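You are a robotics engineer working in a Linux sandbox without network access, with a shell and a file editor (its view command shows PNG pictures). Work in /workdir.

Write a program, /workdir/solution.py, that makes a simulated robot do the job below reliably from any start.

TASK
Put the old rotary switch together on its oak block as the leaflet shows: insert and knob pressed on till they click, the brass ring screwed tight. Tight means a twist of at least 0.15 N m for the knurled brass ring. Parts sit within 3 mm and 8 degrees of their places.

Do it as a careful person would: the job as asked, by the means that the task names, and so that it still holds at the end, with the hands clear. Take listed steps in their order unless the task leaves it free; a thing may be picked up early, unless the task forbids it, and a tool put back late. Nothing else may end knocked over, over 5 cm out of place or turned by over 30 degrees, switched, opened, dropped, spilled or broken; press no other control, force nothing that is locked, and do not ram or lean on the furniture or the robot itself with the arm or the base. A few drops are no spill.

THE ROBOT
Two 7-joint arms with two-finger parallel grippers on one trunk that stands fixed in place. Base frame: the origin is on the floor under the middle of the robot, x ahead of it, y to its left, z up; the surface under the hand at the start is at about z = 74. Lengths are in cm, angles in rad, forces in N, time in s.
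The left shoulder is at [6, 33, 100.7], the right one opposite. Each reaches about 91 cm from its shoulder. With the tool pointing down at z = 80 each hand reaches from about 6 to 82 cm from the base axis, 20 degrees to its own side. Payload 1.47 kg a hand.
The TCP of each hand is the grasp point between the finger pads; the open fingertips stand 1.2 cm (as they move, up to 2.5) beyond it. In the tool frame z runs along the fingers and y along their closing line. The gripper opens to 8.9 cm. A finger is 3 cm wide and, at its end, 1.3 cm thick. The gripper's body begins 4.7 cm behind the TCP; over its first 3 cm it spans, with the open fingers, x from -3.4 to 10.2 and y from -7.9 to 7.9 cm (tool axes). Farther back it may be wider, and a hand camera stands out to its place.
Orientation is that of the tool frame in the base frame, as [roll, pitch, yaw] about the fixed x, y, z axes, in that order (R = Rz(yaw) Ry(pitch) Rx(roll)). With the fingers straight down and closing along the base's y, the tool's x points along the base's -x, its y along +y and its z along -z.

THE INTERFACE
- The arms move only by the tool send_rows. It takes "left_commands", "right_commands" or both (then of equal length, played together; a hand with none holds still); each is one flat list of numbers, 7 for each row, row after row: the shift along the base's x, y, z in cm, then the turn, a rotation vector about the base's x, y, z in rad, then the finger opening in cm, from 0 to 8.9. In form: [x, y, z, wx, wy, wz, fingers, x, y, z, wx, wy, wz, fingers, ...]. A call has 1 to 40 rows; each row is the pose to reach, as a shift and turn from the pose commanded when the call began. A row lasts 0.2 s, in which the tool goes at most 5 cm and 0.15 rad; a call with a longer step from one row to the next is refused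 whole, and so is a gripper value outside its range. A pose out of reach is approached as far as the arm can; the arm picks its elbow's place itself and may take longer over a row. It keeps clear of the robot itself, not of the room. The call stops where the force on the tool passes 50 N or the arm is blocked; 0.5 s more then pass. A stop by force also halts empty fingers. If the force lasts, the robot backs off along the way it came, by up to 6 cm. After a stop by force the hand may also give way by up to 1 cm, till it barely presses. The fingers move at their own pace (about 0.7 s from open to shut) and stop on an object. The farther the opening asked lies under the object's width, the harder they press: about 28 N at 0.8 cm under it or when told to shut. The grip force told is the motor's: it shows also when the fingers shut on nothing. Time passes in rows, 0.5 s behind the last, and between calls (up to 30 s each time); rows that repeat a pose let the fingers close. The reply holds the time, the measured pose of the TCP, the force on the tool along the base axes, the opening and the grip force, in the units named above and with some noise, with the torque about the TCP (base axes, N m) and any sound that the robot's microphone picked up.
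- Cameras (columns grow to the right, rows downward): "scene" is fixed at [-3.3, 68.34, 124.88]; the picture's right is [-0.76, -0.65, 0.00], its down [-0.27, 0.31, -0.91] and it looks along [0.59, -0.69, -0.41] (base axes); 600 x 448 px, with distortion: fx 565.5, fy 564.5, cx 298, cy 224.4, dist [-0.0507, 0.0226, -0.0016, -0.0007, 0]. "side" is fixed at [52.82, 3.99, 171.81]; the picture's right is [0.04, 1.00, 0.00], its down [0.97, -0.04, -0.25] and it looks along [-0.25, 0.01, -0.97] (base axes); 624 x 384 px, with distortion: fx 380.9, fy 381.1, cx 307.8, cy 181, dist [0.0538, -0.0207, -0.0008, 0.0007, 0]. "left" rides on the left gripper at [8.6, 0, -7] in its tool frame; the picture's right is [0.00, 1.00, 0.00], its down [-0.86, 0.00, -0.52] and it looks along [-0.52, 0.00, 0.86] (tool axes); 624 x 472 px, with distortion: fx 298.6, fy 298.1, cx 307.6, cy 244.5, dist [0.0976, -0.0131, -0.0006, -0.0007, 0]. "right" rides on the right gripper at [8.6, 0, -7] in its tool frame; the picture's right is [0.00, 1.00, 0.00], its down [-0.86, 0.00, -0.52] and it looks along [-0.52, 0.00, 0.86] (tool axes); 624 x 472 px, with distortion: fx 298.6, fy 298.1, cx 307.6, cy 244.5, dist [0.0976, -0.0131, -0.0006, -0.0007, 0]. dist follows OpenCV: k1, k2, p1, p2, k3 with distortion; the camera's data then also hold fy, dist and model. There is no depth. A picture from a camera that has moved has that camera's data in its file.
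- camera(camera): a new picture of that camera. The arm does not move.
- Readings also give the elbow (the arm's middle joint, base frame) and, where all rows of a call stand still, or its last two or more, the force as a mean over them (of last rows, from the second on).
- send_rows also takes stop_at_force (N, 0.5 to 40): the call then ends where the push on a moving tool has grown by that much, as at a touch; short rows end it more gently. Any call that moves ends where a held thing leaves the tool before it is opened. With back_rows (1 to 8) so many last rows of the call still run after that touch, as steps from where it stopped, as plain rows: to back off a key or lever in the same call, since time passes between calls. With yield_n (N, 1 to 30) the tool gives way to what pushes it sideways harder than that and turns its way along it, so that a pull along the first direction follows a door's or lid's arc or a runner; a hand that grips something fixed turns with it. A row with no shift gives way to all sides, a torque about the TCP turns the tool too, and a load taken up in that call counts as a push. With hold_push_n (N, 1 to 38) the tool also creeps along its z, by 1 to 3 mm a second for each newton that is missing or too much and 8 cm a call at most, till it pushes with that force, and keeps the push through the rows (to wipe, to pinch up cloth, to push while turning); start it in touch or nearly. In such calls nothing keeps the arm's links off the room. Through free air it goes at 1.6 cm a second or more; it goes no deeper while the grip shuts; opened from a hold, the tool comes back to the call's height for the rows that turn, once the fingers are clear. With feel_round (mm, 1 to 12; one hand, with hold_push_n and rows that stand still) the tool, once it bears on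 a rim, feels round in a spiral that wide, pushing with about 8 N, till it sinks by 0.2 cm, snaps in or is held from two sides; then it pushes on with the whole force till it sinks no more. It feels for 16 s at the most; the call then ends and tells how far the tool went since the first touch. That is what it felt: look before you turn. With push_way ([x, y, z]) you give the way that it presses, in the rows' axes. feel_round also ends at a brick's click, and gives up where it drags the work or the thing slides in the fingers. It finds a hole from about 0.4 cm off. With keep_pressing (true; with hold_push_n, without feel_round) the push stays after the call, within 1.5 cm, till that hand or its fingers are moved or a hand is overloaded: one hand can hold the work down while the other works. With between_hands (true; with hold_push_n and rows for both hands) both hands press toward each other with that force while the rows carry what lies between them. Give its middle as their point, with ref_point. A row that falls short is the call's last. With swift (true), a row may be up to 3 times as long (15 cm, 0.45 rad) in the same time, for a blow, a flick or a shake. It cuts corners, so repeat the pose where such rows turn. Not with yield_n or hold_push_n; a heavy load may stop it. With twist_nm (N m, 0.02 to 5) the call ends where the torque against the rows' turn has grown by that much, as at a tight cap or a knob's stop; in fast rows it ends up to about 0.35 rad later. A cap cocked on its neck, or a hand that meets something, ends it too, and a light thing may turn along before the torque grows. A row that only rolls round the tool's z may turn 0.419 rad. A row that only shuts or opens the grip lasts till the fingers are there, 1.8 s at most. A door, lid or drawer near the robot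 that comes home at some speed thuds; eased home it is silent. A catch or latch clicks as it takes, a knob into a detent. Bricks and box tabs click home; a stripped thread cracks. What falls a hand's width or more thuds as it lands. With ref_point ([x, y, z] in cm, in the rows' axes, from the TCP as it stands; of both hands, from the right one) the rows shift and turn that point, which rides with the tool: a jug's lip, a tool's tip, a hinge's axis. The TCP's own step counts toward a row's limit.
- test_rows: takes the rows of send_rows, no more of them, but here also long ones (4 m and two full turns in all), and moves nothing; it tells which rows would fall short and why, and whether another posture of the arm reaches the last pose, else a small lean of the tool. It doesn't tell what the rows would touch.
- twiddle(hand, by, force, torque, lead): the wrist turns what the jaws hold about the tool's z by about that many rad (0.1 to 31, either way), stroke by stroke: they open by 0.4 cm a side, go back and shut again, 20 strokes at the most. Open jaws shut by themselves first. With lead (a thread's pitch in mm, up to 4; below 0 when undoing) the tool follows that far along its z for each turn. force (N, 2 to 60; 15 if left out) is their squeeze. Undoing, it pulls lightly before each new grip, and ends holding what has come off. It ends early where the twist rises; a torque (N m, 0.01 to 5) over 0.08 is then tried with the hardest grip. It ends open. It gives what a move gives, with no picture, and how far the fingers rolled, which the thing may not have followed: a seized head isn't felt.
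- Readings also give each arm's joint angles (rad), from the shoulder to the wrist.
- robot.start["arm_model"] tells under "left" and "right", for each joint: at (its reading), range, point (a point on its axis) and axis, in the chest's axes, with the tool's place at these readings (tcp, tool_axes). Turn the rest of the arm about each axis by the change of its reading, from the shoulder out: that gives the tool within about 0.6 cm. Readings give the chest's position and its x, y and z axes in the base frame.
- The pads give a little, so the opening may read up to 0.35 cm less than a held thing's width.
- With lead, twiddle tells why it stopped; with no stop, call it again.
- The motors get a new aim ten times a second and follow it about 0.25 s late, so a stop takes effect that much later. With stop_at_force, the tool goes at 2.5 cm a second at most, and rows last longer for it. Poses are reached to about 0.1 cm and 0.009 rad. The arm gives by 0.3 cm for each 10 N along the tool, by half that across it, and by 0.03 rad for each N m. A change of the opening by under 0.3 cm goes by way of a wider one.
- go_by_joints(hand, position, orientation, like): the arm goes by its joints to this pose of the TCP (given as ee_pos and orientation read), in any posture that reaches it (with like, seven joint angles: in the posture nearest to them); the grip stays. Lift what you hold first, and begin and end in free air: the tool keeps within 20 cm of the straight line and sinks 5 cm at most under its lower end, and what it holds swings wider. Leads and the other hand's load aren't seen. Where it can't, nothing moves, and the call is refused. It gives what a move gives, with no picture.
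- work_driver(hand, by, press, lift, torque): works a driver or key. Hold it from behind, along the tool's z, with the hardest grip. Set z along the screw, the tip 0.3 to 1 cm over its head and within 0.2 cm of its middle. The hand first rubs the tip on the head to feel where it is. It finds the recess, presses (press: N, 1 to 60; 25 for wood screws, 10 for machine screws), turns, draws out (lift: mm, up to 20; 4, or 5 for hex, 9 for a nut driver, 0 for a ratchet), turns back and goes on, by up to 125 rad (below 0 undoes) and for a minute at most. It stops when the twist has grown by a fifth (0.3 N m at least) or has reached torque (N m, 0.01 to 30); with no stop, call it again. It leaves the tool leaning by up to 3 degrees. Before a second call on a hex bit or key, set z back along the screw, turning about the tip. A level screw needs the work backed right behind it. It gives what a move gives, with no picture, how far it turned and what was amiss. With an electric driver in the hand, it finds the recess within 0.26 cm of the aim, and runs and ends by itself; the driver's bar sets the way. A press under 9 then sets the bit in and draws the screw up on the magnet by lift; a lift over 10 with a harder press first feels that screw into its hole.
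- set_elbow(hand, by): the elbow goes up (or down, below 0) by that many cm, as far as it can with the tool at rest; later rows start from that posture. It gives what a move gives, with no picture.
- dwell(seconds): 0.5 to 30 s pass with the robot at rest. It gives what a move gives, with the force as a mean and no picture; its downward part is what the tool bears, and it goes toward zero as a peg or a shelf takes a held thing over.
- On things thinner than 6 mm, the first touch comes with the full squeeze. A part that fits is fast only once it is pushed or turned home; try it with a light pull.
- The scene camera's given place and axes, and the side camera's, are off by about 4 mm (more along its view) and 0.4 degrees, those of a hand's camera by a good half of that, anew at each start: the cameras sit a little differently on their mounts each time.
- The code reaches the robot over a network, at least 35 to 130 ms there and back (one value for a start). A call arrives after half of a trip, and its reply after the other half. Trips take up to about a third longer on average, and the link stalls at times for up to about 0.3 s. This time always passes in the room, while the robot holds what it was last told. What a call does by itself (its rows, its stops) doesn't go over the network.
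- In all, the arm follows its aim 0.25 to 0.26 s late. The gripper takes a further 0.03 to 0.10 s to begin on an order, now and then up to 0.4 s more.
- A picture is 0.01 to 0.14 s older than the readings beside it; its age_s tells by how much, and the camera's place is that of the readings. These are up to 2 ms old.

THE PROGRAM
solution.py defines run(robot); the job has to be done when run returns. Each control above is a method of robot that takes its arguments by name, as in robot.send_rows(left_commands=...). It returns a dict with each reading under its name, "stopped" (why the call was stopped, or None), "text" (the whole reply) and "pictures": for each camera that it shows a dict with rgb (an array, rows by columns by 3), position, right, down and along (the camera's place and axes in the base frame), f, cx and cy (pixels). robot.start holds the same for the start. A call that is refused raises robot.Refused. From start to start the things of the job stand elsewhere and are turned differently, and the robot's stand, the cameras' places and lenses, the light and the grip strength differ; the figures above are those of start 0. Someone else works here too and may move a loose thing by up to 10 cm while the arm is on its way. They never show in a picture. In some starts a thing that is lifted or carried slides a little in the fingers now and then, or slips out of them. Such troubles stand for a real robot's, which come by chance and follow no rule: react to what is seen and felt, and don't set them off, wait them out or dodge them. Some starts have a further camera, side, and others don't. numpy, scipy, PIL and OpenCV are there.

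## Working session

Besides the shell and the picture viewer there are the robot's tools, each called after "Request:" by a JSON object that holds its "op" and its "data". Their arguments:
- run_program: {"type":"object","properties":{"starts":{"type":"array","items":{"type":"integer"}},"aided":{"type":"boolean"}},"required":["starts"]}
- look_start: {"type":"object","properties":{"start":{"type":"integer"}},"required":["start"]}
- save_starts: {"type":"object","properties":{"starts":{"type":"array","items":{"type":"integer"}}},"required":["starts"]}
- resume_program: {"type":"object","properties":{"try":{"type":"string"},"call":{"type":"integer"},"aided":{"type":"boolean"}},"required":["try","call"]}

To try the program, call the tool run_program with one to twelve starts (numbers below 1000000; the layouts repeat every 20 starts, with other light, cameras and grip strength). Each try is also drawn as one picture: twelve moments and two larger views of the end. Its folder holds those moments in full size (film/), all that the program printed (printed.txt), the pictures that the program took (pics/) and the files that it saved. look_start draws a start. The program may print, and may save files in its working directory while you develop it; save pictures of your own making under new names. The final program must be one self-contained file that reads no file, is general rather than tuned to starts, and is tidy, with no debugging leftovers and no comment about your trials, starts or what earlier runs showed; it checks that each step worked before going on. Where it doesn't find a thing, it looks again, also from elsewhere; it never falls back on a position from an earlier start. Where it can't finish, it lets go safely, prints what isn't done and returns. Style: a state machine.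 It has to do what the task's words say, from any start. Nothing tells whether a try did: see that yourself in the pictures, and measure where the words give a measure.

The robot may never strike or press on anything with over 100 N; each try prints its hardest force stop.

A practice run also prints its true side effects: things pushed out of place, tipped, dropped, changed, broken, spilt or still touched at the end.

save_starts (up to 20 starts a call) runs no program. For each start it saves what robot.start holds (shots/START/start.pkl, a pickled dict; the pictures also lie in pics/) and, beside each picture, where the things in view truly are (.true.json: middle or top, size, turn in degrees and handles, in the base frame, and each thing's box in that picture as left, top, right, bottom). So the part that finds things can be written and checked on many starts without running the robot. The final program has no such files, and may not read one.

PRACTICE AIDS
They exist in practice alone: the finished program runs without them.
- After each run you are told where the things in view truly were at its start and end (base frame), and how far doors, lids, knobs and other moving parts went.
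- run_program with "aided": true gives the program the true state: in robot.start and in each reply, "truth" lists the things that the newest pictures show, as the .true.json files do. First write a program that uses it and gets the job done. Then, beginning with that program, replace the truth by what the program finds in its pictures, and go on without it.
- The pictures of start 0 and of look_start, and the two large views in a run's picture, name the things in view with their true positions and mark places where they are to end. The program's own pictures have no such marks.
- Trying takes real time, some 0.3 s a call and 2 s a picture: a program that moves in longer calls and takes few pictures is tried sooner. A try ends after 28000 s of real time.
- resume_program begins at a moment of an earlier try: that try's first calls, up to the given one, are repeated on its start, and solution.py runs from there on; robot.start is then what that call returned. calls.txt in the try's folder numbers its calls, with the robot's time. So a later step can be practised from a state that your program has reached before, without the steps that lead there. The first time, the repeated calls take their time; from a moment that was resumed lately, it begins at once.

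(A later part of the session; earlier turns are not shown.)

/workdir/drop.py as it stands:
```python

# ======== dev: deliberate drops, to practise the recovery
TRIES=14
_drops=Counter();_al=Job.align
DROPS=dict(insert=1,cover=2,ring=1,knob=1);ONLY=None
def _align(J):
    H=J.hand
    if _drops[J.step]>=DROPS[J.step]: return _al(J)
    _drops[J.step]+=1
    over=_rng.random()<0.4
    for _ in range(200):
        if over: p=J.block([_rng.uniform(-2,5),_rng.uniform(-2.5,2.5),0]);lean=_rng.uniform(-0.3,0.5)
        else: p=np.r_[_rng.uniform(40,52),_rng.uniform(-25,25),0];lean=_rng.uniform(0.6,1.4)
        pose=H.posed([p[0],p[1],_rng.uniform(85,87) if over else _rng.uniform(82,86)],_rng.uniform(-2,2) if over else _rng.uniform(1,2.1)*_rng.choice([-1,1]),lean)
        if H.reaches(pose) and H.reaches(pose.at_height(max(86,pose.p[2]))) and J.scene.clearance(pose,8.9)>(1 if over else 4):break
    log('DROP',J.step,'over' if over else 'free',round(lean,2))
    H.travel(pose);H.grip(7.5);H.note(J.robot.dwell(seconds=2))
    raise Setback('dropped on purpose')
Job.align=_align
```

```bash
cd /workdir && cat src/a_geometry.py src/b_vision.py
```

```text
"""Put the rotary switch together on its oak block: insert, cover, screw ring and wing knob.

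Things are found in the hand cameras' pictures by their colours and then measured by fitting their outlines.
A state machine fetches one part after the other, seats it, and checks it by sound, force and sight.
Lengths are in cm, angles in rad, forces in N and torques in N m.
"""
import re
from collections import Counter, namedtuple
from enum import Enum, auto

import cv2
import numpy as np
from scipy.ndimage import gaussian_filter1d
from scipy.optimize import least_squares
from scipy.spatial import ConvexHull
from scipy.spatial.transform import Rotation

TABLE = 74.0
UP = np.array([0.0, 0.0, 1.0])
DOWN = np.diag([-1.0, 1.0, -1.0])


# ---------------------------------------------------------------- poses

def rot(vector):
    return cv2.Rodrigues(np.asarray(vector, float))[0]


def rotvec(matrix):
    return Rotation.from_matrix(matrix).as_rotvec()


def wrap(angle, period=2 * np.pi):
    return (angle + period / 2) % period - period / 2


class Pose:
    def __init__(self, p=(0, 0, 0), R=np.eye(3)):
        self.p, self.R = np.array(p, float), np.array(R, float)

    def __matmul__(self, other):
        return Pose(self.p + self.R @ other.p, self.R @ other.R)

    def __call__(self, points):
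        return np.asarray(points) @ self.R.T + self.p

    def inverse(self):
        return Pose(-self.R.T @ self.p, self.R.T)

    def shifted(self, by):
        return Pose(self.p + by, self.R)

    def at_height(self, z):
        return Pose([*self.p[:2], z], self.R)

    @property
    def yaw(self):
        return float(np.arctan2(-self.R[0, 1], self.R[1, 1]))

    @property
    def tilt(self):
        return float(np.arccos(np.clip(self.R[2, 2], -1, 1)))

    @property
    def lean(self):
        return float(np.arcsin(np.clip(self.R[2, 0], -1, 1)))


def upright(p, yaw=0.0):
    return Pose(p, rot(UP * yaw))


def about(pivot, turn):
    R = rot(turn)
    return Pose(pivot - R @ pivot, R)


def pointing_down(p, yaw, lean=0.0):
    """A tool pose; at yaw 0 the camera is on the robot's side, and a positive lean raises it."""
    return Pose(p, rot(UP * yaw) @ rot([0, lean, 0]) @ DOWN)


# ---------------------------------------------------------------- shapes

# Hues as (log red/green, log green/blue), counted from the table's own hue.
HUES = {"table": (0, 0), "white": (0.10, -0.04), "cream": (0.15, 0.09), "oak": (0.40, 0.28), "brown": (0.36, 0.04),
        "brass": (0.29, 0.47), "blue": (-0.4, -0.6)}
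COLOUR = {name: index for index, name in enumerate([*HUES, "unknown"])}
PALE = {COLOUR["white"], COLOUR["cream"]}


def lathe(profile, x=0.0, facets=48):
    a = np.arange(facets) * 2 * np.pi / facets
    return np.vstack([np.c_[x + r * np.cos(a), r * np.sin(a), np.full(facets, z)] for r, z in profile])


def box(xs, ys, zs):
    return np.array([[x, y, z] for x in xs for y in ys for z in zs], float)


class Piece:
    """A convex piece of a thing, or the flat mouth of a hole. Only traced pieces have an exact outline."""

    def __init__(self, points, colour="unknown", traced=True, solid=True):
        self.points, self.colour, self.traced, self.solid = points, COLOUR[colour], traced, solid
        self.planes = np.unique(ConvexHull(points).equations.round(6), axis=0) if solid else None

    def distance(self, points):
        return (points @ self.planes[:, :3].T + self.planes[:, 3]).max(1)

    def hides(self, eye, points):
        a = self.planes[:, :3] @ eye + self.planes[:, 3] + 0.012
        b = (points - eye) @ self.planes[:, :3].T
        t = -a / np.where(abs(b) < 1e-9, 1e-9, b)
        return np.where(b < 0, t, 0).max(1) < np.minimum(np.where(b >= 0, t, 1).min(1), 0.995)


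def screened(eye, points, bodies, own=None):
    """Which of the points a solid piece hides from the eye; the bodies are pairs of pieces and their pose."""
    out = np.zeros(len(points), bool)
    for pieces, pose in bodies:
        back = pose.inverse()
        for piece in pieces:
            if piece.solid and piece is not own:
                out |= piece.hides(back(eye), back(points))
    return out


def hole(radius, z, x=0.0):
    return Piece(lathe([(radius, z)], x, 32), solid=False)


def block_shape():
    """The origin lies under the switch's axis, and x runs toward the cable's end."""
    body = np.vstack([box((-3.4, 11.8), (-2.77, 2.77), (0.13, 1.87)), box((-3.27, 11.67), (-2.9, 2.9), (0.13, 1.87)),
                      box((-3.27, 11.67), (-2.77, 2.77), (0, 2.0))])
    pin = [(0.19, 2.0), (0.19, 2.8), (0.15, 2.98), (0.06, 3.1)]
    return [Piece(body, "oak"), hole(0.49, 2.0), Piece(box((3.9, 12.0), (-0.5, 0.5), (2.0, 3.0)), "white", False),
            *(Piece(lathe(pin, x, 12), "brass") for x in (-1.5, 1.5))]


def insert_shape():
    blade = np.vstack([box((-0.35, 0.35), (-0.14, 0.14), (3.62, 4.7)), box((-0.23, 0.23), (-0.04, 0.04), (4.89,))])
    return [Piece(lathe([(2.25, 0), (2.3, 0.05), (2.3, 1.53), (2.25, 1.58)]), "white"),
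            hole(0.228, 1.58, -1.51), hole(0.228, 1.58, 1.51), Piece(lathe([(1.1, 1.58), (1.1, 2.3)]), "white", False),
            Piece(lathe([(0.69, 2.3), (0.69, 3.62)]), "brass"), Piece(blade, "white")]


def cover_shape():
    dome = [(1.5 + 1.13 * np.cos(t), 1.42 + 1.28 * np.sin(t)) for t in np.linspace(0, np.pi / 2, 7)]
    return [Piece(lathe([(2.7, 0)] + dome), "brown"), hole(0.748, 2.7)]


def ring_shape():
    return [Piece(lathe([(1.24, 0), (1.297, 0.06), (1.297, 0.84), (1.24, 0.9)]), "brass"), hole(0.728, 0.9)]


def knob_shape():
    side = [(1.42, 0.6, 0.08), (2.0, 1.3, 0.08), (2.0, 2.09, -0.08), (1.6, 2.49, -0.08)]
    wing = [box((-x, x), (-0.42, 0.42), (z,)) for x, z, _ in side]
    wing += [box((0.08 - x, x - 0.08), (-0.5, 0.5), (z + inward,)) for x, z, inward in side]
    return [Piece(lathe([(1.09, 0), (1.09, 0.58), (0.7, 1.0)]), "cream"), Piece(np.vstack(wing), "cream")]


SHAPES = {"block": block_shape(), "insert": insert_shape(), "cover": cover_shape(), "ring": ring_shape(),
          "knob": knob_shape()}
CLOUDS = {name: np.vstack([piece.points for piece in pieces if piece.solid]) for name, pieces in SHAPES.items()}
RING_TURNED_OVER = Pose([0, 0, 0.9], DOWN)

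# Grip width; the heights over the part's foot of the fingertips, and between which its sides can be held; the tilt
# from which it still rights itself; the foot's height over the table where it meets the switch, where it comes to
# rest, and where it ends; whether it is keyed, so that it fits two ways only and clicks.
Part = namedtuple("Part", "width tip waist tipping entry rest seat keyed")
PARTS = {"insert": Part(4.6, 0.35, (0.2, 1.4), 0.75, 3.1, 2.0, 2.0, True),
         "cover": Part(5.3, 0.35, (0.1, 1.1), 0.5, 6.9, 2.0, 2.0, False),
         "ring": Part(2.55, 0.2, (0.08, 0.82), 0.6, 6.9, 5.3, 4.7, False),
         "knob": Part(1.0, 1.0, (1.4, 2.0), 0.3, 6.9, 5.7, 5.7, True)}


def fingertip(opening):
    """How far the fingertips stand beyond the TCP."""
    return np.sqrt(5.5 ** 2 - (opening / 2 - 0.9) ** 2) - 3.0


def finger_shape(opening):
    pieces, tip, inner = [], fingertip(opening), opening / 2
    for s in (-1, 1):
        pad = box((-1.6, 1.6), (s * (inner - 0.08), s * (inner + 1.5)), (tip - 5.5, tip + 0.1))
        link = np.vstack([box((-2, 2), (s * inner, s * (inner + 3.4)), (tip - 6, tip - 4.4)),
                          box((-2, 2), (s * 1.0, s * 6.0), (-6,))])
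        pieces += [Piece(pad, traced=False), Piece(link, traced=False)]
    return pieces


def hand_balls(opening):
    """Balls (x, y, z, radius) that enclose the gripper, its camera and the wrist."""
    y, tip = opening / 2, fingertip(opening)
    half = [(*centre, 0.2) for centre in box(np.linspace(-1.3, 1.3, 4), (y + 0.2, y + 1.1), tip - np.r_[0.2, 1.2, 2.4])]
    half += [(0, y + 1.3, -2.8, 1.9), (0, 7, -6.2, 2.1), (0, 2.2, -7.5, 3.4), (0, 1.8, -12, 3.8)]
    middle = [(9, 0, -7.9, 2.3), (5.5, 0, -10.5, 1.3), (-4.4, 0, -9.7, 2.2), (0, 0, -17, 4.2), (0, 0, -25, 9.0)]
    return np.vstack([half, np.multiply(half, (1, -1, 1, 1)), middle])


def reach_down(opening, lean):
    """How far the leaning hand reaches below its TCP."""
    x, _, z, radius = hand_balls(opening).T
    return (np.multiply.outer(np.cos(lean), z) - np.multiply.outer(np.sin(lean), x) + radius).max(-1)


def upturned_cover(name, body):
    return name == "cover" and body.tilt > 2.2


def regrips(name, body):
    """Ways to take a part that lies anyhow and to set it down better by leaning the hand, the best first.

    Each is a tool pose, the part's width there, and the lean to end with. A part on its head goes onto its side
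    first; but the cover would roll back from there, so it is taken from the side, for the other hand to turn over.
    """
    wanted, cloud = np.pi / 2 * (body.tilt > 2.6), CLOUDS[name]
    leans = np.linspace(-0.9, 1.4, 24)
    first, aside, bite = (grid.reshape(-1, 1) for grid in np.meshgrid(
        leans[:-2], (-1.1, -0.8, -0.4, 0, 0.4, 0.8, 1.1), (0.3, 0.5, 0.9)))
    along, across = np.c_[np.sin(first), np.cos(first)], np.c_[np.cos(first), -np.sin(first)]
    raised = np.stack([np.sin(first - leans), np.cos(first - leans)], -1)
    ways = []
    for yaw in np.arange(0, 2 * np.pi, 0.1):
        local = upright([0, 0, TABLE], yaw).inverse() @ body
        closing, points = abs(local.R[1]), local(cloud)
        skew = np.arccos(min(1, closing.max() if name == "knob" else max(closing[2], np.hypot(*closing[:2]))))
        if skew > 0.45:
            continue
        width, ends = np.ptp(points[:, 1]), local(np.outer(PARTS[name].waist, UP))[:, ::2]
        tcp = ends[(along @ ends.T).argmax(1)] + aside * across + (fingertip(width) - bite) * along
        hanging = (raised * tcp[:, None]).sum(2) - (raised @ points[:, ::2].T).min(2)
        fall = np.maximum(reach_down(width, leans) + 0.1 - hanging, 0)
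        left = abs(np.arccos(np.clip(raised @ local.R[::2, 2], -1, 1)) - wanted)
        cost = 3 * left + 30 * np.maximum(left - PARTS[name].tipping, 0) + 1.5 * fall + 0.2 * leans ** 2
        if upturned_cover(name, body):
            cost = 30 * abs(leans - first) - 2 * first
        cost += 2 * skew - 0.6 * bite + 0.5 * aside ** 2 + 0.2 * first ** 2
        free = tcp[:, 1:] - reach_down(width, first) > 0.1
        ways += [(*row, points[:, 1].min() + width / 2, yaw, width)
                 for row in np.c_[cost.min(1), tcp, first, leans[cost.argmin(1)]][free[:, 0]]]
    for _, x, z, lean, final, y, yaw, width in sorted(ways):
        yield upright([0, 0, TABLE], yaw) @ pointing_down([x, y, z], 0, lean), width, final


# ---------------------------------------------------------------- pictures

CELL = 0.25
CORNER = np.array([14.0, -66.0])
GRID = np.stack(np.meshgrid(np.arange(280), np.arange(500), indexing="ij"), -1) * CELL + CORNER


def paint(canvas, outline, value):
    cv2.fillConvexPoly(canvas, cv2.convexHull(np.round(np.clip(outline, -2000, 2000) * 8).astype(np.int32)),
                       int(value), shift=3)


def disc(radius):
    return cv2.getStructuringElement(cv2.MORPH_ELLIPSE, (2 * round(radius) + 1,) * 2)


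class Patch:
    """A patch in a picture, given by the rays to its rim: its place and area as a low thing, and its tangent planes."""

    def __init__(self, eye, rays):
        middle = rays.mean(0) / np.linalg.norm(rays.mean(0))
        across = np.linalg.svd(middle[None])[2][1:]
        flat = (rays / (rays @ middle)[:, None]) @ across.T
        distance = (eye[2] - TABLE - 1.5) / max(-middle[2], 0.1)
        self.place = eye + distance * middle
        self.area = cv2.contourArea((distance * flat).astype(np.float32))
        ways = lathe([(1, 0)], facets=20)[:, :2]
        normals = ways @ across - np.outer((ways @ flat.T).max(1), middle)
        self.planes = np.c_[normals, normals @ eye]


class View:
    """One picture of a hand's camera, with each pixel's colour class."""

    def __init__(self, picture, hand, tool, opening):
        self.hand, self.tool, self.fingers = hand, tool, finger_shape(opening)
        self.f = np.array([picture["f"], picture.get("fy", picture["f"])])
        self.centre = np.array([picture["cx"], picture["cy"]])
        self.dist = np.array(picture.get("dist", np.zeros(5)), float)
        rgb = picture["rgb"].astype(np.float32)
        r, g, b = rgb.transpose(2, 0, 1)
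        self.channels = np.dstack([(r + g + b) / 3, 2 * (r - g), g - b])
        self.colours = self.classify(rgb)

    def classify(self, rgb):
        covered = np.zeros(rgb.shape[:2], np.uint8)
        for piece in self.fingers:
            paint(covered, self.project(self.tool(piece.points)), 1)
        r, g, b = np.log(cv2.GaussianBlur(rgb, (0, 0), 1.0) + 6).transpose(2, 0, 1)
        hue = np.dstack([r - g, g - b])
        sample = hue[covered == 0][::7]
        sample = sample[abs(sample[:, 0] - np.percentile(sample[:, 0], 20)) < 0.03]
        hue -= np.median(sample, axis=0)
        colours = np.argmin([((hue - known) ** 2).sum(2) for known in HUES.values()], axis=0).astype(np.uint8)
        colours[cv2.dilate(covered, disc(3)) > 0] = COLOUR["unknown"]
        return colours

    @property
    def camera(self):
        return self.tool @ self.hand.mount

    def pixels(self, local):
        x, y = (local[:, :2] / np.maximum(local[:, 2:], 0.1)).T
        k1, k2, p1, p2, k3 = self.dist
        r2 = np.minimum(x * x + y * y, 3.0)
        s = 1 + r2 * (k1 + r2 * (k2 + r2 * k3))
        bent = np.c_[x * s + 2 * p1 * x * y + p2 * (r2 + 2 * x * x), y * s + p1 * (r2 + 2 * y * y) + 2 * p2 * x * y]
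        return bent * self.f + self.centre

    def project(self, points):
        return self.pixels(self.camera.inverse()(np.atleast_2d(points)))

    def inside(self, uv, margin=4):
        size = np.array(self.colours.shape[::-1])
        return ((uv > margin) & (uv < size - 1 - margin)).all(1)

    def reaches(self, point, span):
        """Shrinking search widths in pixels, from a span in cm at this point."""
        width = span * self.f[0] / np.linalg.norm(point - self.camera.p)
        return np.geomspace(np.clip(width, 4, 16), 2, 5).round()

    def plan(self, height):
        """The colours as if seen from straight above, at this height over the table."""
        points = np.c_[GRID.reshape(-1, 2), np.full(GRID[..., 0].size, TABLE + height)]
        uv = np.clip(self.project(points), -9, 2000).reshape(GRID.shape).astype(np.float32)
        return cv2.remap(self.colours, uv, None, cv2.INTER_NEAREST, borderValue=COLOUR["unknown"])

    def hidden(self, points, bodies, own=None):
        screens = [(self.fingers, self.tool)] + [(SHAPES[name], pose) for name, pose in bodies.items()]
        return screened(self.camera.p, points, screens, own)

    def outline(self, name, bodies, step=2.5):
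        """The visible points of a thing's outline: in its own frame, in the picture, and their normals there."""
        pose, found = bodies[name], []
        to_camera = self.camera.inverse() @ pose
        for piece in SHAPES[name]:
            if not piece.traced:
                continue
            local = to_camera(piece.points)
            flat = (local[:, :2] / np.maximum(local[:, 2:], 0.1) * self.f).astype(np.float32)
            a = cv2.convexHull(flat, returnPoints=False).ravel()
            b = np.roll(a, -1)
            length = np.linalg.norm(flat[b] - flat[a], axis=1)
            run = np.r_[0, np.cumsum(length)]
            at = np.arange(0.5, min(run[-1], 3000), step)
            k = np.searchsorted(run, at, "right") - 1
            along = piece.points[b[k]] - piece.points[a[k]]
            points = piece.points[a[k]] + along * ((at - run[k]) / length[k])[:, None]
            along /= np.linalg.norm(along, axis=1, keepdims=True)
            found.append(np.c_[points, along][~self.hidden(pose(points), bodies, piece)])
        points, along = np.hsplit(np.vstack(found), 2)
        uv = self.pixels(to_camera(points))
        t = self.pixels(to_camera(points + 0.01 * along)) - uv
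        t /= np.linalg.norm(t, axis=1, keepdims=True) + 1e-9
        keep = self.inside(uv)
        return points[keep], uv[keep], np.c_[t[:, 1], -t[:, 0]][keep]

    def edges(self, uv, normal, reach):
        """How far along its normal each point is from the picture's nearest strong edge, and whether there is one."""
        s = np.arange(-reach - 2, reach + 2.01, 0.5)
        across = uv[:, None] + s[:, None] * normal[:, None]
        side = np.c_[-normal[:, 1], normal[:, 0]][:, None]
        profile = sum(cv2.remap(self.channels, (across + k * side).astype(np.float32), None, cv2.INTER_CUBIC,
                                borderMode=cv2.BORDER_REPLICATE) for k in (-1, 0, 1)) / 3
        slope = 2 * np.linalg.norm(gaussian_filter1d(profile, 1.2, axis=1, order=1), axis=2)
        peak = np.zeros(slope.shape, bool)
        peak[:, 4:-4] = (slope[:, 4:-4] >= slope[:, 3:-5]) & (slope[:, 4:-4] > slope[:, 5:-3])
        score = np.where(peak, slope * np.exp(-0.5 * (s / reach) ** 2), 0)
        i, row = np.clip(score.argmax(1), 1, len(s) - 2), np.arange(len(uv))
        a, b, c = slope[row, i - 1], slope[row, i], slope[row, i + 1]
        return s[i] + 0.25 * (a - c) / np.minimum(a - 2 * b + c, -1e-6), score.max(1) > 3

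    def agreement(self, names, bodies):
        """How well these things' visible area has their colours, with table round it; 0 if too little shows."""
        unknown = COLOUR["unknown"]
        drawn, whole = np.full(self.colours.shape, unknown, np.uint8), 0.0
        solid, others, above = (np.zeros_like(drawn) for _ in range(3))
        for name, pose in ((name, bodies[name]) for name in SHAPES if name in bodies):
            for piece in SHAPES[name]:
                uv = self.project(pose(piece.points))
                if name in names:
                    paint(drawn, uv, piece.colour)
                    paint(solid, uv, 1)
                    whole = max(whole, cv2.contourArea(cv2.convexHull(uv.astype(np.float32))))
                else:
                    paint(above if pose.p[2] > bodies[names[0]].p[2] + 1 else others, uv, 1)
        visible = (self.colours != unknown) & (above == 0)
        shown = visible & (drawn != unknown)
        rim = visible & (cv2.dilate(solid, disc(8)) > cv2.dilate(solid | others, disc(4)))
        if shown.sum() < max(30, 0.4 * whole):
            return 0.0
        inner = KINSHIP[drawn[shown], self.colours[shown]].mean()
        return min(inner, (self.colours[rim] == COLOUR["table"]).mean() + 0.2) if rim.sum() > 50 else inner

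    def patches(self, name, bodies):
        """The patches that have a part's colours and belong to none of these bodies."""
        own = {piece.colour for piece in SHAPES[name] if piece.solid}
        own |= PALE if own & PALE else own
        taken = np.zeros_like(self.colours)
        for piece, pose in ((piece, pose) for other, pose in bodies.items() for piece in SHAPES[other]):
            if piece.colour in own:
                paint(taken, self.project(pose(piece.points)), 1)
        mask = np.isin(self.colours, list(own)) & (cv2.dilate(taken, disc(2)) == 0)
        mask = cv2.morphologyEx(mask.astype(np.uint8), cv2.MORPH_OPEN, np.ones((4, 4)))
        for rim in cv2.findContours(mask, cv2.RETR_EXTERNAL, cv2.CHAIN_APPROX_NONE)[0]:
            flat = cv2.undistortPoints((rim - 0.5 - self.centre) / self.f, np.eye(3), self.dist)[:, 0]
            yield Patch(self.camera.p, np.c_[flat, np.ones(len(flat))] @ self.camera.R.T)

    def sample(self, points, bodies):
        """The mean brightness, redness and yellowness at those of the points that show; not a number if none does."""
        uv = self.project(points)
        uv = uv[self.inside(uv) & ~self.hidden(points + 0.1 * UP, bodies)]
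        if not len(uv):
            return np.full(3, np.nan)
        return cv2.remap(self.channels, uv[None].astype(np.float32), None, cv2.INTER_LINEAR)[0].mean(0)


def kinship():
    """How well a seen colour class stands for an expected one."""
    table = np.eye(len(COLOUR), dtype=np.float32)
    for a, b in (("white", "cream"), ("oak", "brass"), ("oak", "brown")):
        table[COLOUR[a], COLOUR[b]] = table[COLOUR[b], COLOUR[a]] = 0.4
    table[COLOUR["oak"], COLOUR["brown"]] = 0.9
    return table


KINSHIP = kinship()

# How freely a fit may shift along and turn about x, y and z.
LEVEL = (1.0, 1.0, 1e-4, 1e-4, 1e-4, 0.5)
ROUGHLY_LEVEL = (1.0, 1.0, 0.2, 1e-4, 1e-4, 0.5)
STACKED = (0.05, 0.05, 1.0, 1e-4, 1e-4, 0.3)
IN_HAND = (0.005, 0.05, 1.0, 0.01, 0.1, 0.1)
FREE = (1.0, 1.0, 1.0, 0.5, 0.5, 0.5)


def fit(views, names, bodies, span, freedom=LEVEL, axes=np.eye(3), calibrate=False):
    """Move the named bodies as one until their outlines lie on the pictures' edges, sought within span.

    Returns the bodies and the share of the outline that found an edge; the share near the axis must keep up with it.
    With calibrate the camera's mount is fitted too.
    """
    bodies, hand = dict(bodies), views[0].hand
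    prior = 1 / np.r_[freedom, [0.4] * 3, [0.006] * 3][:12 if calibrate else 6] ** 2
    moved = np.zeros(len(prior))
    for reach in views[0].reaches(bodies[names[0]].p, span):
        matches, central = [], []
        for view in views:
            for name in names:
                points, uv, normal = view.outline(name, bodies)
                if len(points):
                    offset, seen = view.edges(uv, normal, reach)
                    matches.append((view, name, points[seen], (uv + offset[:, None] * normal)[seen], normal[seen]))
                    central += [np.c_[np.linalg.norm(points[:, :2], axis=1) < 2.75, seen]]
        if sum(len(match[2]) for match in matches) < 12:
            return bodies, 0.0
        for _ in range(3):
            pivot, rows, errors = bodies[names[0]].p, [], []
            for view, name, points, target, normal in matches:
                camera, world = view.camera, bodies[name](points)
                local = camera.inverse()(world)
                uv = view.pixels(local)
                g = np.stack([((view.pixels(local + e) - uv) * normal).sum(1) for e in np.eye(3) * 1e-4], 1) / 1e-4
                w = g @ camera.R.T
                rows.append(np.c_[w @ axes, np.cross(world - pivot, w) @ axes, -g, np.cross(g, local)])
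                errors.append(((uv - target) * normal).sum(1))
            J, error = np.vstack(rows)[:, :len(prior)], np.concatenate(errors)
            weight = 1 / (1 + (error / max(0.4, reach / 5)) ** 2)
            normal_matrix = J.T @ (J * weight[:, None]) + np.diag(prior)
            step = -np.linalg.solve(normal_matrix, J.T @ (weight * error) + prior * moved)
            moved += step
            motion = about(pivot, axes @ step[3:6]).shifted(axes @ step[:3])
            bodies.update({name: motion @ bodies[name] for name in names})
            if calibrate:
                hand.mount = hand.mount @ Pose(step[6:9], rot(step[9:]))
    central, matched = np.vstack(central).T
    matched[matched] = abs(error) < 1.5
    return bodies, float(min(matched.mean(), matched[central].mean() + 0.25 if central.sum() > 30 else 1))


def candidates(plan, group, yaws, count=3):
    """Places (x, y, yaw) where the plan has the colours of a group of bodies, with bare table round them."""
    reach = max(np.linalg.norm(pose(CLOUDS[name])[:, :2], axis=1).max() for name, pose in group.items())
    half, unknown = int((reach + 2) / CELL), COLOUR["unknown"]
    likeness = KINSHIP[:, plan]
    best, best_yaw = np.zeros(plan.shape, np.float32), np.zeros(plan.shape)
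    for yaw in yaws:
        drawn, solid = np.full((2 * half + 1,) * 2, unknown, np.uint8), np.zeros((2 * half + 1,) * 2, np.uint8)
        for name, pose in group.items():
            for piece in SHAPES[name]:
                outline = (upright([0, 0, 0], yaw) @ pose)(piece.points)[:, 1::-1] / CELL + half
                paint(drawn, outline, piece.colour)
                paint(solid, outline, 1)
        rim = (cv2.dilate(solid, disc(1.75 / CELL)) - cv2.dilate(solid, disc(0.75 / CELL))).astype(np.float32)
        inner = sum(cv2.filter2D(likeness[c], -1, (drawn == c).astype(np.float32))
                    for c in np.unique(drawn) if c != unknown) / (drawn != unknown).sum()
        around = likeness[COLOUR["table"]] + 0.4 * likeness[unknown]
        score = inner * cv2.filter2D(around, -1, rim / rim.sum())
        best_yaw[score > best] = yaw
        best = np.maximum(best, score)
    found = []
    while len(found) < count and best.max() > 0.2:
        cell = np.unravel_index(best.argmax(), best.shape)
        found.append((*GRID[cell], best_yaw[cell]))
        best[np.linalg.norm(GRID - GRID[cell], axis=2) < min(reach, 3)] = 0
    return found


def attitudes(name, patches, count=6):
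    """Poses in which a part best fills these patches from several pictures: upright, on its head, and turned anyhow."""
    resting = [np.r_[-UP, -TABLE]] * 2 * len(patches)
    normals, offsets = np.hsplit(np.vstack([patch.planes for patch in patches] + resting), [3])
    turns, cloud = np.vstack([[np.eye(3), DOWN], Rotation.random(5000, 0).as_matrix()]), CLOUDS[name]
    local, bulge = normals @ turns, -np.inf
    for point in cloud[ConvexHull(cloud).vertices]:
        bulge = np.maximum(bulge, local @ point)
    room, weights = offsets.T - bulge, np.ones((len(turns), len(normals), 1))
    for scale in (1.0, 0.5, 0.3, 0.2, 0.15):
        weighted = (weights * normals).transpose(0, 2, 1)
        places = np.linalg.solve(weighted @ normals, weighted @ room[..., None])[..., 0]
        places[:, 2] = np.maximum(places[:, 2], TABLE + bulge[:, -1])
        weights = 1 / (1 + ((places @ normals.T - room)[..., None] / scale) ** 2)
    best = []
    for k in np.argsort(-weights.sum((1, 2))):
        likeness = (np.diag(turns[k].T @ turns[other]) for other in best)
        if len(best) < count and all(z < 0.85 or name == "knob" and abs(x) < 0.85 for x, _, z in likeness):
            best.append(k)
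    return [Pose(places[k], turns[k]) for k in [0, 1] + best]
```

```bash
cd /workdir && cat dev.py drop.py; cat ev.py; ls runs/046_start208 | head -20; head -c 3000 runs/046_start208/log.txt
```

```text
# ======== dev logging
import pickle,sys,builtins,time,traceback
_LOG=open('log.txt','w',buffering=1)
def log(*a):builtins.print(*a,file=_LOG)
def print(*a):builtins.print(*a);log('!!',*a)
NAMES={'oak switch block':'block','porcelain switch insert':'insert','round switch cover':'cover','knurled brass ring':'ring','cream wing knob':'knob'}
Pose.__repr__=lambda s:f"<{np.round(s.p,2).tolist()} {np.degrees(s.yaw):.1f}>"
def true_poses(r):
    o={}
    for t in r.get('truth') or []:
        if t['name'] in NAMES:
            n=NAMES[t['name']];a=np.radians(t['yaw']);c=np.array(t['centre'],float);c[2]=t['foot_top_z'][0]
            if n=='block': c[:2]-=4.3*np.array([np.cos(a),np.sin(a)])
            o[n]=upright(c,a);o[n].tl=t['tilt']
    return o
JOB=[None];NPIC=[0]
def who():
    f=sys._getframe(2);o=[]
    while f and len(o)<2:
        if f.f_code.co_name not in('send','note','_note','_look','look','run','_st','<listcomp>','<genexpr>','<lambda>'):o.append(f.f_code.co_name)
        f=f.f_back
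    return '<'.join(o)
def show(tag,H):
    r=H.reading;J=JOB[0]
    extra=[l.split(';')[0] for l in r['text'].split('\n') if not l.startswith(('left_','right_','chest','time','left joints','right joints'))]
    T=true_poses(r);tr=''
    st=J.steps[0] if J.steps else ''
    for n in ['block']+(['insert','ring'] if st=='screw' else [st]):
        if n in T:
            q=T[n];tr+=f" {n}={np.round(q.p,2).tolist()}/{np.degrees(q.yaw):.0f}/{q.tl}"
            if n==st and np.linalg.norm(q.p-H.pose.p)<7:tr+=f" inhand={np.round(H.pose.inverse()(q.p),2).tolist()}"
    p=H.pose
    log(f"  [{r['time']:.0f}] {H.name[0]} {tag} {np.round(p.p,2).tolist()} y{np.degrees(p.yaw):.0f} F{H.read('contact_force').tolist()} Tz{H.read('wrist_torque')[2]} o{H.opening} g{H.read('grip_force'):.0f} E{np.round(H.read('elbow')).astype(int).tolist()} j{H.read('joint angles')[6]:.1f}{tr}",'|' if extra else '',*extra)
_n0,_v0,_a0,_j0,_m0,_fit0=Hand.note,View.__init__,Scene.accept,Job.__init__,Job.measure_held,fit
def _note(H,reply):
    w=who()
    try:return _n0(H,reply)
    finally:show(w,H)
def _view(v,picture,H,tool,opening):
    _v0(v,picture,H,tool,opening);tag=f'v{NPIC[0]:03d}';NPIC[0]+=1;J=JOB[0]
    pickle.dump(dict(jpg=cv2.imencode('.jpg',picture['rgb'],[1,96,cv2.IMWRITE_JPEG_SAMPLING_FACTOR,cv2.IMWRITE_JPEG_SAMPLING_FACTOR_444])[1],f=v.f[0],fy=v.f[1],cx=v.centre[0],cy=v.centre[1],dist=v.dist,tool=(tool.p,tool.R),mount=(H.mount.p,H.mount.R),opening=opening,hand=H.name,truth=H.reading.get('truth'),who=who(),
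        bodies={k:(b.p,b.R) for k,b in J.scene.bodies.items()},stack=list(J.scene.stack),missing=set(J.scene.missing),held=J.held and (J.held.p,J.held.R),step=J.steps[0] if J.steps else None),open(tag+'.pkl','wb'))
    log('  LOOK',tag,who())
def _accept(S,name,results,least=0.55):
    ok=_a0(S,name,results,least);T=true_poses(JOB[0].hand.reading if JOB[0].hand else JOB[0].robot.start)
    e=f" err={np.round(S.bodies[name].p-T[name].p,2).tolist()}/{np.degrees(wrap(S.bodies[name].yaw-T[name].yaw,np.pi)):.0f}" if ok and name in T else ''
    log('  SEE',sys._getframe(1).f_code.co_name,name,ok,sorted((round(s,2) for s,_ in results),reverse=True)[:3],S.bodies[name] if ok else '',e);return ok
def _held(J,*a):
    _m0(J,*a);log('  HELD',J.held)
def fit(views,names,bodies,*a,**k):
    m=views[0].hand.mount if views else None
    b,q=_fit0(views,names,bodies,*a,**k);c=sys._getframe(1).f_code.co_name
    if c!='judge':log('  FIT',c,names[0],round(q,2),b[names[0]],*([np.round((m.inverse()@views[0].hand.mount).p,2),len(views)] if k.get('calibrate') else []))
    return b,q
def _init(J,robot):_j0(J,robot);JOB[0]=J
Hand.note,View.__init__,Scene.accept,Job.__init__,Job.measure_held=_note,_view,_accept,_init,_held
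def _wrapstate(n):
    f=getattr(Job,n)
    def _st(J):
        log('==',n.upper(),J.steps[0],f'clicks {J.clicks} turns {J.turns:.2f}');return f(J)
    setattr(Job,n,_st)
for _s in State:
    if hasattr(Job,_s.name.lower()):_wrapstate(_s.name.lower())
_run0=run
def run(robot):
    t=time.time()
    try:_run0(robot)
    except Exception:print(traceback.format_exc()[-1200:])
    J=JOB[0];print('sounds',dict(J.sounds),'real',round(time.time()-t),'sim',max(h.reading['time'] for h in J.hands),'pics',NPIC[0])
TRIES=10

# ======== dev: deliberate drops, to practise the recovery
TRIES=14
_drops=Counter();_al=Job.align
DROPS=dict(insert=1,cover=2,ring=1,knob=1);ONLY=None
def _align(J):
    H=J.hand
    if _drops[J.step]>=DROPS[J.step]: return _al(J)
    _drops[J.step]+=1
    over=_rng.random()<0.4
    for _ in range(200):
        if over: p=J.block([_rng.uniform(-2,5),_rng.uniform(-2.5,2.5),0]);lean=_rng.uniform(-0.3,0.5)
        else: p=np.r_[_rng.uniform(40,52),_rng.uniform(-25,25),0];lean=_rng.uniform(0.6,1.4)
        pose=H.posed([p[0],p[1],_rng.uniform(85,87) if over else _rng.uniform(82,86)],_rng.uniform(-2,2) if over else _rng.uniform(1,2.1)*_rng.choice([-1,1]),lean)
        if H.reaches(pose) and H.reaches(pose.at_height(max(86,pose.p[2]))) and J.scene.clearance(pose,8.9)>(1 if over else 4):break
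    log('DROP',J.step,'over' if over else 'free',round(lean,2))
    H.travel(pose);H.grip(7.5);H.note(J.robot.dwell(seconds=2))
    raise Setback('dropped on purpose')
Job.align=_align
import sys,re
run=sys.argv[1];a=int(sys.argv[2]) if len(sys.argv)>2 else 0;b=int(sys.argv[3]) if len(sys.argv)>3 else 10**9
pat=re.compile(r'^(!!|DROP|== (REGRIP|SET_DOWN|DRAG|GRASP|ALIGN|INSPECT|CALIB))|search_anyhow|grip<(regrip|set_down)|move<(regrip|set_down|drag)')
for i,l in enumerate(open(f'runs/{run}/log.txt')):
    if a<=i<b and pat.search(l):
        l=re.sub(r' E\[[^]]*\] j\S+','',l.strip());l=re.sub(r'block=\S+ \S+ \S+','',l);l=re.sub(r'clicks.*','',l);l=re.sub(r' Tz\S+','',l).replace(', ',',')
        l=re.sub(r'stopped in row (\d+) \(\w+ hand\): the (\w+).*',r'STOP\1:\2',l)
        print(i,l[:190])
calls.txt
film
film.png
log.txt
pics
printed.txt
solution.py
v000.pkl
v001.pkl
v002.pkl
v003.pkl
v004.pkl
v005.pkl
v006.pkl
v007.pkl
v008.pkl
v009.pkl
v010.pkl
v011.pkl
v012.pkl
== SURVEY insert clicks 0 turns 0.00
  LOOK v000 survey<<module>
  SEE search block False []  
  SEE search cover True [0.93] <[46.97, 1.26, 74.0] -11.6>  err=[0.37, 0.16, -0.0]/32
  SEE search insert True [0.95] <[38.59, 13.81, 74.0] 18.7>  err=[0.29, 0.01, -0.0]/-0
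  SEE search knob True [0.98, 0.98] <[39.07, 0.24, 74.0] 67.8>  err=[0.37, 0.04, -0.0]/2
  SEE search ring True [0.75] <[57.75, 21.71, 74.0] -2.7>  err=[0.35, 0.11, 0.0]/29
  LOOK v001 survey<<module>
  SEE search block True [0.98] <[35.96, -22.98, 74.0] 51.3>  err=[-0.29, 0.01, 0.0]/-1
  [13] l swing<survey [41.68, 20.19, 105.48] y-0 F[0.0, -0.4, 0.0] Tz0.05 o8.88 g0 E[0, 31, 130] j-2.9 block=[36.25, -22.99, 74.0]/52/0 insert=[38.3, 13.8, 74.0]/-161/0 
  [15] l swing<travel [36.45, 26.53, 105.29] y61 F[-0.3, -0.2, -0.2] Tz0.03 o8.88 g0 E[-6, 30, 128] j-2.0 block=[36.25, -22.99, 74.0]/52/0 insert=[38.3, 13.8, 74.0]/-161/0 
  [17] l swing<travel [31.15, 32.73, 105.18] y126 F[-0.2, 0.2, 0.5] Tz0.0 o8.88 g0 E[-11, 30, 124] j-1.0 block=[36.25, -22.99, 74.0]/52/0 insert=[38.3, 13.8, 74.0]/-161/0 
  [19] l swing<travel [25.96, 39.01, 105.0] y-163 F[0.0, 0.3, 0.1] Tz0.02 o8.88 g0 E[-14, 27, 122] j-0.0 block=[36.25, -22.99, 74.0]/52/0 insert=[38.3, 13.8, 74.0]/-161/0 
  LOOK v002 survey<<module>
  [21] r swing<survey [43.39, -16.07, 101.81] y-0 F[0.6, -0.6, 1.0] Tz0.03 o8.88 g0 E[4, -31, 130] j-2.8 block=[36.25, -22.99, 74.0]/52/0 insert=[38.3, 13.8, 74.0]/-161/0 
  [23] r swing<travel [37.58, -23.75, 102.87] y-60 F[0.1, -0.2, -0.2] Tz0.02 o8.88 g0 E[-5, -31, 128] j-2.0 block=[36.25, -22.99, 74.0]/52/0 insert=[38.3, 13.8, 74.0]/-161/0 
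  [25] r swing<travel [31.8, -31.45, 103.96] y-124 F[-0.3, -1.0, -0.5] Tz-0.02 o8.88 g0 E[-11, -30, 125] j-1.0 block=[36.25, -22.99, 74.0]/52/0 insert=[38.3, 13.8, 74.0]/-161/0 
  [27] r swing<travel [25.99, -39.0, 104.99] y163 F[0.2, 0.5, 0.1] Tz0.01 o8.88 g0 E[-14, -27, 122] j-0.0 block=[36.25, -22.99, 74.0]/52/0 insert=[38.3, 13.8, 74.0]/-161/0 
  LOOK v003 survey<<module>
== LOCATE insert clicks 0 turns 0.00
== CALIBRATE insert clicks 0 turns 0.00
  [28] r grip<look_round [26.02, -38.98, 105.0] y163 F[-1.3, 0.5, -0.7] Tz-0.03 o8.88 g0 E[-14, -27, 122] j-0.0 block=[36.25, -22.99, 74.0]/52/0 insert=[38.3, 13.8, 74.0]/-161/0 
  [30] r swing<travel [29.24, -33.88, 99.01] y131 F[0.2, -0.2, 0.3] Tz0.02 o8.88 g0 E[-13, -29, 123] j0.7 block=[36.25, -22.99, 74.0]/52/0 insert=[38.3, 13.8, 74.0]/-161/0 
  [32] r swing<travel [32.4, -28.79, 92.93] y95 F[-0.6, 1.1, 0.9] Tz0.03 o8.88 g0 E[-9, -30, 126] j1.5 block=[36.25, -22.99, 74.0]/52/0 insert=[38.3, 13.8, 74.0]/-161/0 
  [34] r swing<travel [35.62, -23.74, 86.93] y57 F[-0.6, -0.7, -0.6] Tz-0.05 o8.88 g0 E[-2, -31, 129] j2.3 block=[36.25, -22.99, 74.0]/52/0 insert=[38.3, 13.8, 74.0]/-161/0 
  LOOK v004 look_round<calibrate
  [36] r swing<travel [36.23, -20.31, 87.14] y114 F[0.2, 0.4, 0.1] Tz-0.03 o8.88 g0 E[1, -31, 130] j1.9 block=[36.25, -22.99, 74.0]/52/0 insert=[38.3, 13.8, 74.0]/-161/0 
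  LOOK v005 look_round<cal
```

```bash
cd /workdir && for r in 208 218; do echo == $r; awk '/== CALIBRATE/{f=1} f{print} /disagree/{exit}' runs/046_start$r/log.txt | sed -E 's/ E\[[^]]*\]//; s/ insert=.*//; s/, /,/g' | cut -c1-170; done
```

```text
== 208
== CALIBRATE insert clicks 0 turns 0.00
  [28] r grip<look_round [26.02,-38.98,105.0] y163 F[-1.3,0.5,-0.7] Tz-0.03 o8.88 g0 j-0.0 block=[36.25,-22.99,74.0]/52/0
  [30] r swing<travel [29.24,-33.88,99.01] y131 F[0.2,-0.2,0.3] Tz0.02 o8.88 g0 j0.7 block=[36.25,-22.99,74.0]/52/0
  [32] r swing<travel [32.4,-28.79,92.93] y95 F[-0.6,1.1,0.9] Tz0.03 o8.88 g0 j1.5 block=[36.25,-22.99,74.0]/52/0
  [34] r swing<travel [35.62,-23.74,86.93] y57 F[-0.6,-0.7,-0.6] Tz-0.05 o8.88 g0 j2.3 block=[36.25,-22.99,74.0]/52/0
  LOOK v004 look_round<calibrate
  [36] r swing<travel [36.23,-20.31,87.14] y114 F[0.2,0.4,0.1] Tz-0.03 o8.88 g0 j1.9 block=[36.25,-22.99,74.0]/52/0
  LOOK v005 look_round<calibrate
  [38] r swing<travel [39.19,-22.09,86.97] y171 F[0.4,0.0,-0.3] Tz0.0 o8.88 g0 j0.4 block=[36.25,-22.99,74.0]/52/0
  LOOK v006 look_round<calibrate
  [40] r swing<travel [40.16,-25.55,86.08] y131 F[-0.2,-0.3,0.4] Tz0.01 o8.88 g0 j0.8 block=[36.25,-22.99,74.0]/52/0
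  LOOK v007 look_round<calibrate
  SEE search block True [1.0] <[36.19,-23.12,74.0] 51.4>  err=[-0.06,-0.13,0.0]/-1
  SEE search block True [0.99] <[36.32,-23.13,74.0] 51.3>  err=[0.07,-0.14,0.0]/-1
  SEE search block True [0.94] <[36.34,-22.94,74.0] 51.3>  err=[0.08,0.05,0.0]/-1
  SEE search block True [0.92] <[36.29,-23.06,74.0] 51.1>  err=[0.04,-0.07,0.0]/-1
  [42] r grip<look_round [40.16,-25.54,86.08] y131 F[0.6,-0.1,-0.6] Tz-0.02 o8.88 g0 j0.8 block=[36.25,-22.99,74.0]/52/0
  [44] r swing<travel [37.98,-24.84,85.99] y-170 F[0.6,-0.8,0.6] Tz-0.01 o8.88 g0 j0.0 block=[36.25,-22.99,74.0]/52/0
  [46] r swing<travel [35.84,-24.28,85.99] y-110 F[-1.1,0.2,1.0] Tz0.0 o8.88 g0 j-1.1 block=[36.25,-22.99,74.0]/52/0
  [47] r move<travel [35.81,-24.28,80.97] y-110 F[-0.5,-1.4,-0.4] Tz0.02 o8.88 g0 j-1.0 block=[37.72,-29.05,74.0]/58/0
  LOOK v008 look_round<calibrate
  [49] r move<rise [35.81,-24.31,85.98] y-110 F[-0.3,0.6,0.9] Tz0.0 o8.88 g0 j-1.1 block=[37.72,-29.05,74.0]/58/0
  [52] r swing<travel [36.27,-23.03,86.01] y161 F[-0.7,-0.5,0.3] Tz0.02 o8.88 g0 j0.5 block=[37.72,-29.05,74.0]/58/0
  [54] r swing<travel [36.68,-21.81,85.99] y72 F[0.6,0.1,0.1] Tz0.05 o8.88 g0 j2.1 block=[37.72,-29.05,74.0]/58/0
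  [56] r move<travel [36.59,-21.87,80.99] y72 F[-0.5,-0.9,1.4] Tz-0.01 o8.88 g0 j2.1 block=[37.72,-29.05,74.0]/58/0
  LOOK v009 look_round<calibrate
  SEE search block True [0.94,0.09,0.06] <[37.71,-28.85,74.0] 57.0>  err=[-0.01,0.2,0.0]/-1
  SEE search block True [0.99] <[37.64,-29.2,74.0] 57.0>  err=[-0.08,-0.16,0.0]/-1
  FIT calibrate block 0.39 <[37.68,-29.02,74.0] 57.1> [0.   0.13 0.1 ] 6
!! insert: the pictures of the block disagree
== 218
== CALIBRATE insert clicks 0 turns 0.00
  [29] l grip<look_round [25.99,39.03,105.0] y-163 F[0.4,0.4,-0.1] Tz-0.01 o8.89 g0 j0.0 block=[42.24,-19.81,74.0]/73/0
  [31] l swing<travel [29.34,27.98,101.39] y-164 F[0.0,-0.2,0.0] Tz0.01 o8.89 g0 j0.3 block=[42.24,-19.81,74.0]/73/0
  [32] l swing<travel [32.73,16.96,97.82] y-154 F[-0.4,-0.8,0.0] Tz-0.01 o8.89 g0 j0.7 block=[42.24,-19.81,74.0]/73/0
  [34] l swing<travel [36.11,5.97,94.26] y-137 F[0.6,-0.7,0.3] Tz-0.02 o8.89 g0 j1.4 block=[42.24,-19.81,74.0]/73/0
  [35] l swing<travel [39.53,-5.09,90.61] y-115 F[-0.3,0.3,0.6] Tz0.01 o8.89 g0 j2.0 block=[42.24,-19.81,74.0]/73/0
  [37] l swing<travel [42.94,-16.08,87.04] y-91 F[-0.3,0.3,0.8] Tz0.02 o8.89 g0 j2.5 block=[42.24,-19.81,74.0]/73/0
  LOOK v004 look_round<calibrate
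  [40] l swing<travel [43.47,-16.67,87.17] y154 F[0.0,0.8,0.2] Tz0.04 o8.89 g0 j0.6 block=[42.24,-19.81,74.0]/73/0
  [44] l swing<travel [44.07,-17.3,87.29] y40 F[-0.1,0.4,-0.4] Tz-0.02 o8.89 g0 j-1.8 block=[42.24,-19.81,74.0]/73/0
  LOOK v005 look_round<calibrate
  [46] l swing<travel [44.5,-18.36,87.14] y97 F[0.4,0.0,0.7] Tz0.0 o8.89 g0 j-0.6 block=[42.24,-19.81,74.0]/73/0
  [48] l swing<travel [44.97,-19.41,87.05] y154 F[0.5,0.6,-0.1] Tz-0.01 o8.89 g0 j0.5 block=[42.24,-19.81,74.0]/73/0
  LOOK v006 look_round<calibrate
  [50] l swing<travel [47.67,-17.22,86.23] y-165 F[-0.1,-0.6,0.3] Tz-0.01 o8.89 g0 j1.0 block=[42.24,-19.81,74.0]/73/0
  LOOK v007 look_round<calibrate
  SEE search block True [0.97] <[42.42,-19.55,74.0] 72.6>  err=[0.18,0.27,0.0]/-0
  SEE search block True [0.99] <[41.92,-19.91,74.0] 72.5>  err=[-0.32,-0.1,0.0]/-0
  SEE search block True [0.96,0.27,0.25] <[42.42,-20.04,74.0] 72.6>  err=[0.18,-0.23,0.0]/-0
  SEE search block True [0.93] <[42.44,-19.92,74.0] 72.6>  err=[0.2,-0.11,0.0]/-0
  [56] l grip<look_round [47.7,-17.14,86.17] y-165 F[-1.2,0.3,-0.3] Tz-0.02 o8.89 g0 j1.0 block=[42.24,-19.81,74.0]/73/0
  [58] l swing<travel [45.19,-17.95,86.11] y134 F[-0.1,0.3,0.2] Tz0.02 o8.89 g0 j0.1 block=[42.24,-19.81,74.0]/73/0
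  [60] l swing<travel [42.72,-18.65,85.97] y73 F[0.1,0.6,0.2] Tz0.0 o8.89 g0 j-0.9 block=[42.24,-19.81,74.0]/73/0
  [61] l move<travel [42.82,-18.61,81.17] y73 F[-0.5,0.2,0.5] Tz0.0 o8.89 g0 j-0.9 block=[36.21,-24.83,74.0]/74/0
  LOOK v008 look_round<calibrate
  [62] l move<rise [42.74,-18.57,86.03] y73 F[-0.1,1.1,0.1] Tz0.01 o8.89 g0 j-0.9 block=[36.21,-24.83,74.0]/74/0
  [65] l swing<travel [42.37,-19.92,86.0] y162 F[0.3,0.7,0.4] Tz-0.03 o8.89 g0 j0.7 block=[36.21,-24.83,74.0]/74/0
  [68] l swing<travel [42.1,-21.12,85.95] y-109 F[-0.2,-0.4,-0.2] Tz-0.01 o8.89 g0 j2.2 block=[36.21,-24.83,74.0]/74/0
  [69] l move<travel [42.06,-21.07,81.09] y-109 F[-0.5,0.8,0.3] Tz-0.01 o8.89 g0 j2.2 block=[36.21,-24.83,74.0]/74/0
  LOOK v009 look_round<calibrate
  SEE search block False [0.03,0.02,0.02]  
  SEE search block True [0.92,0.05,0.04] <[36.41,-24.66,74.0] 74.3>  err=[0.19,0.17,0.0]/0
  FIT calibrate block 0.38 <[36.24,-24.67,74.0] 74.3> [-0.21  0.19 -0.17] 6
!! insert: the pictures of the block disagree
```

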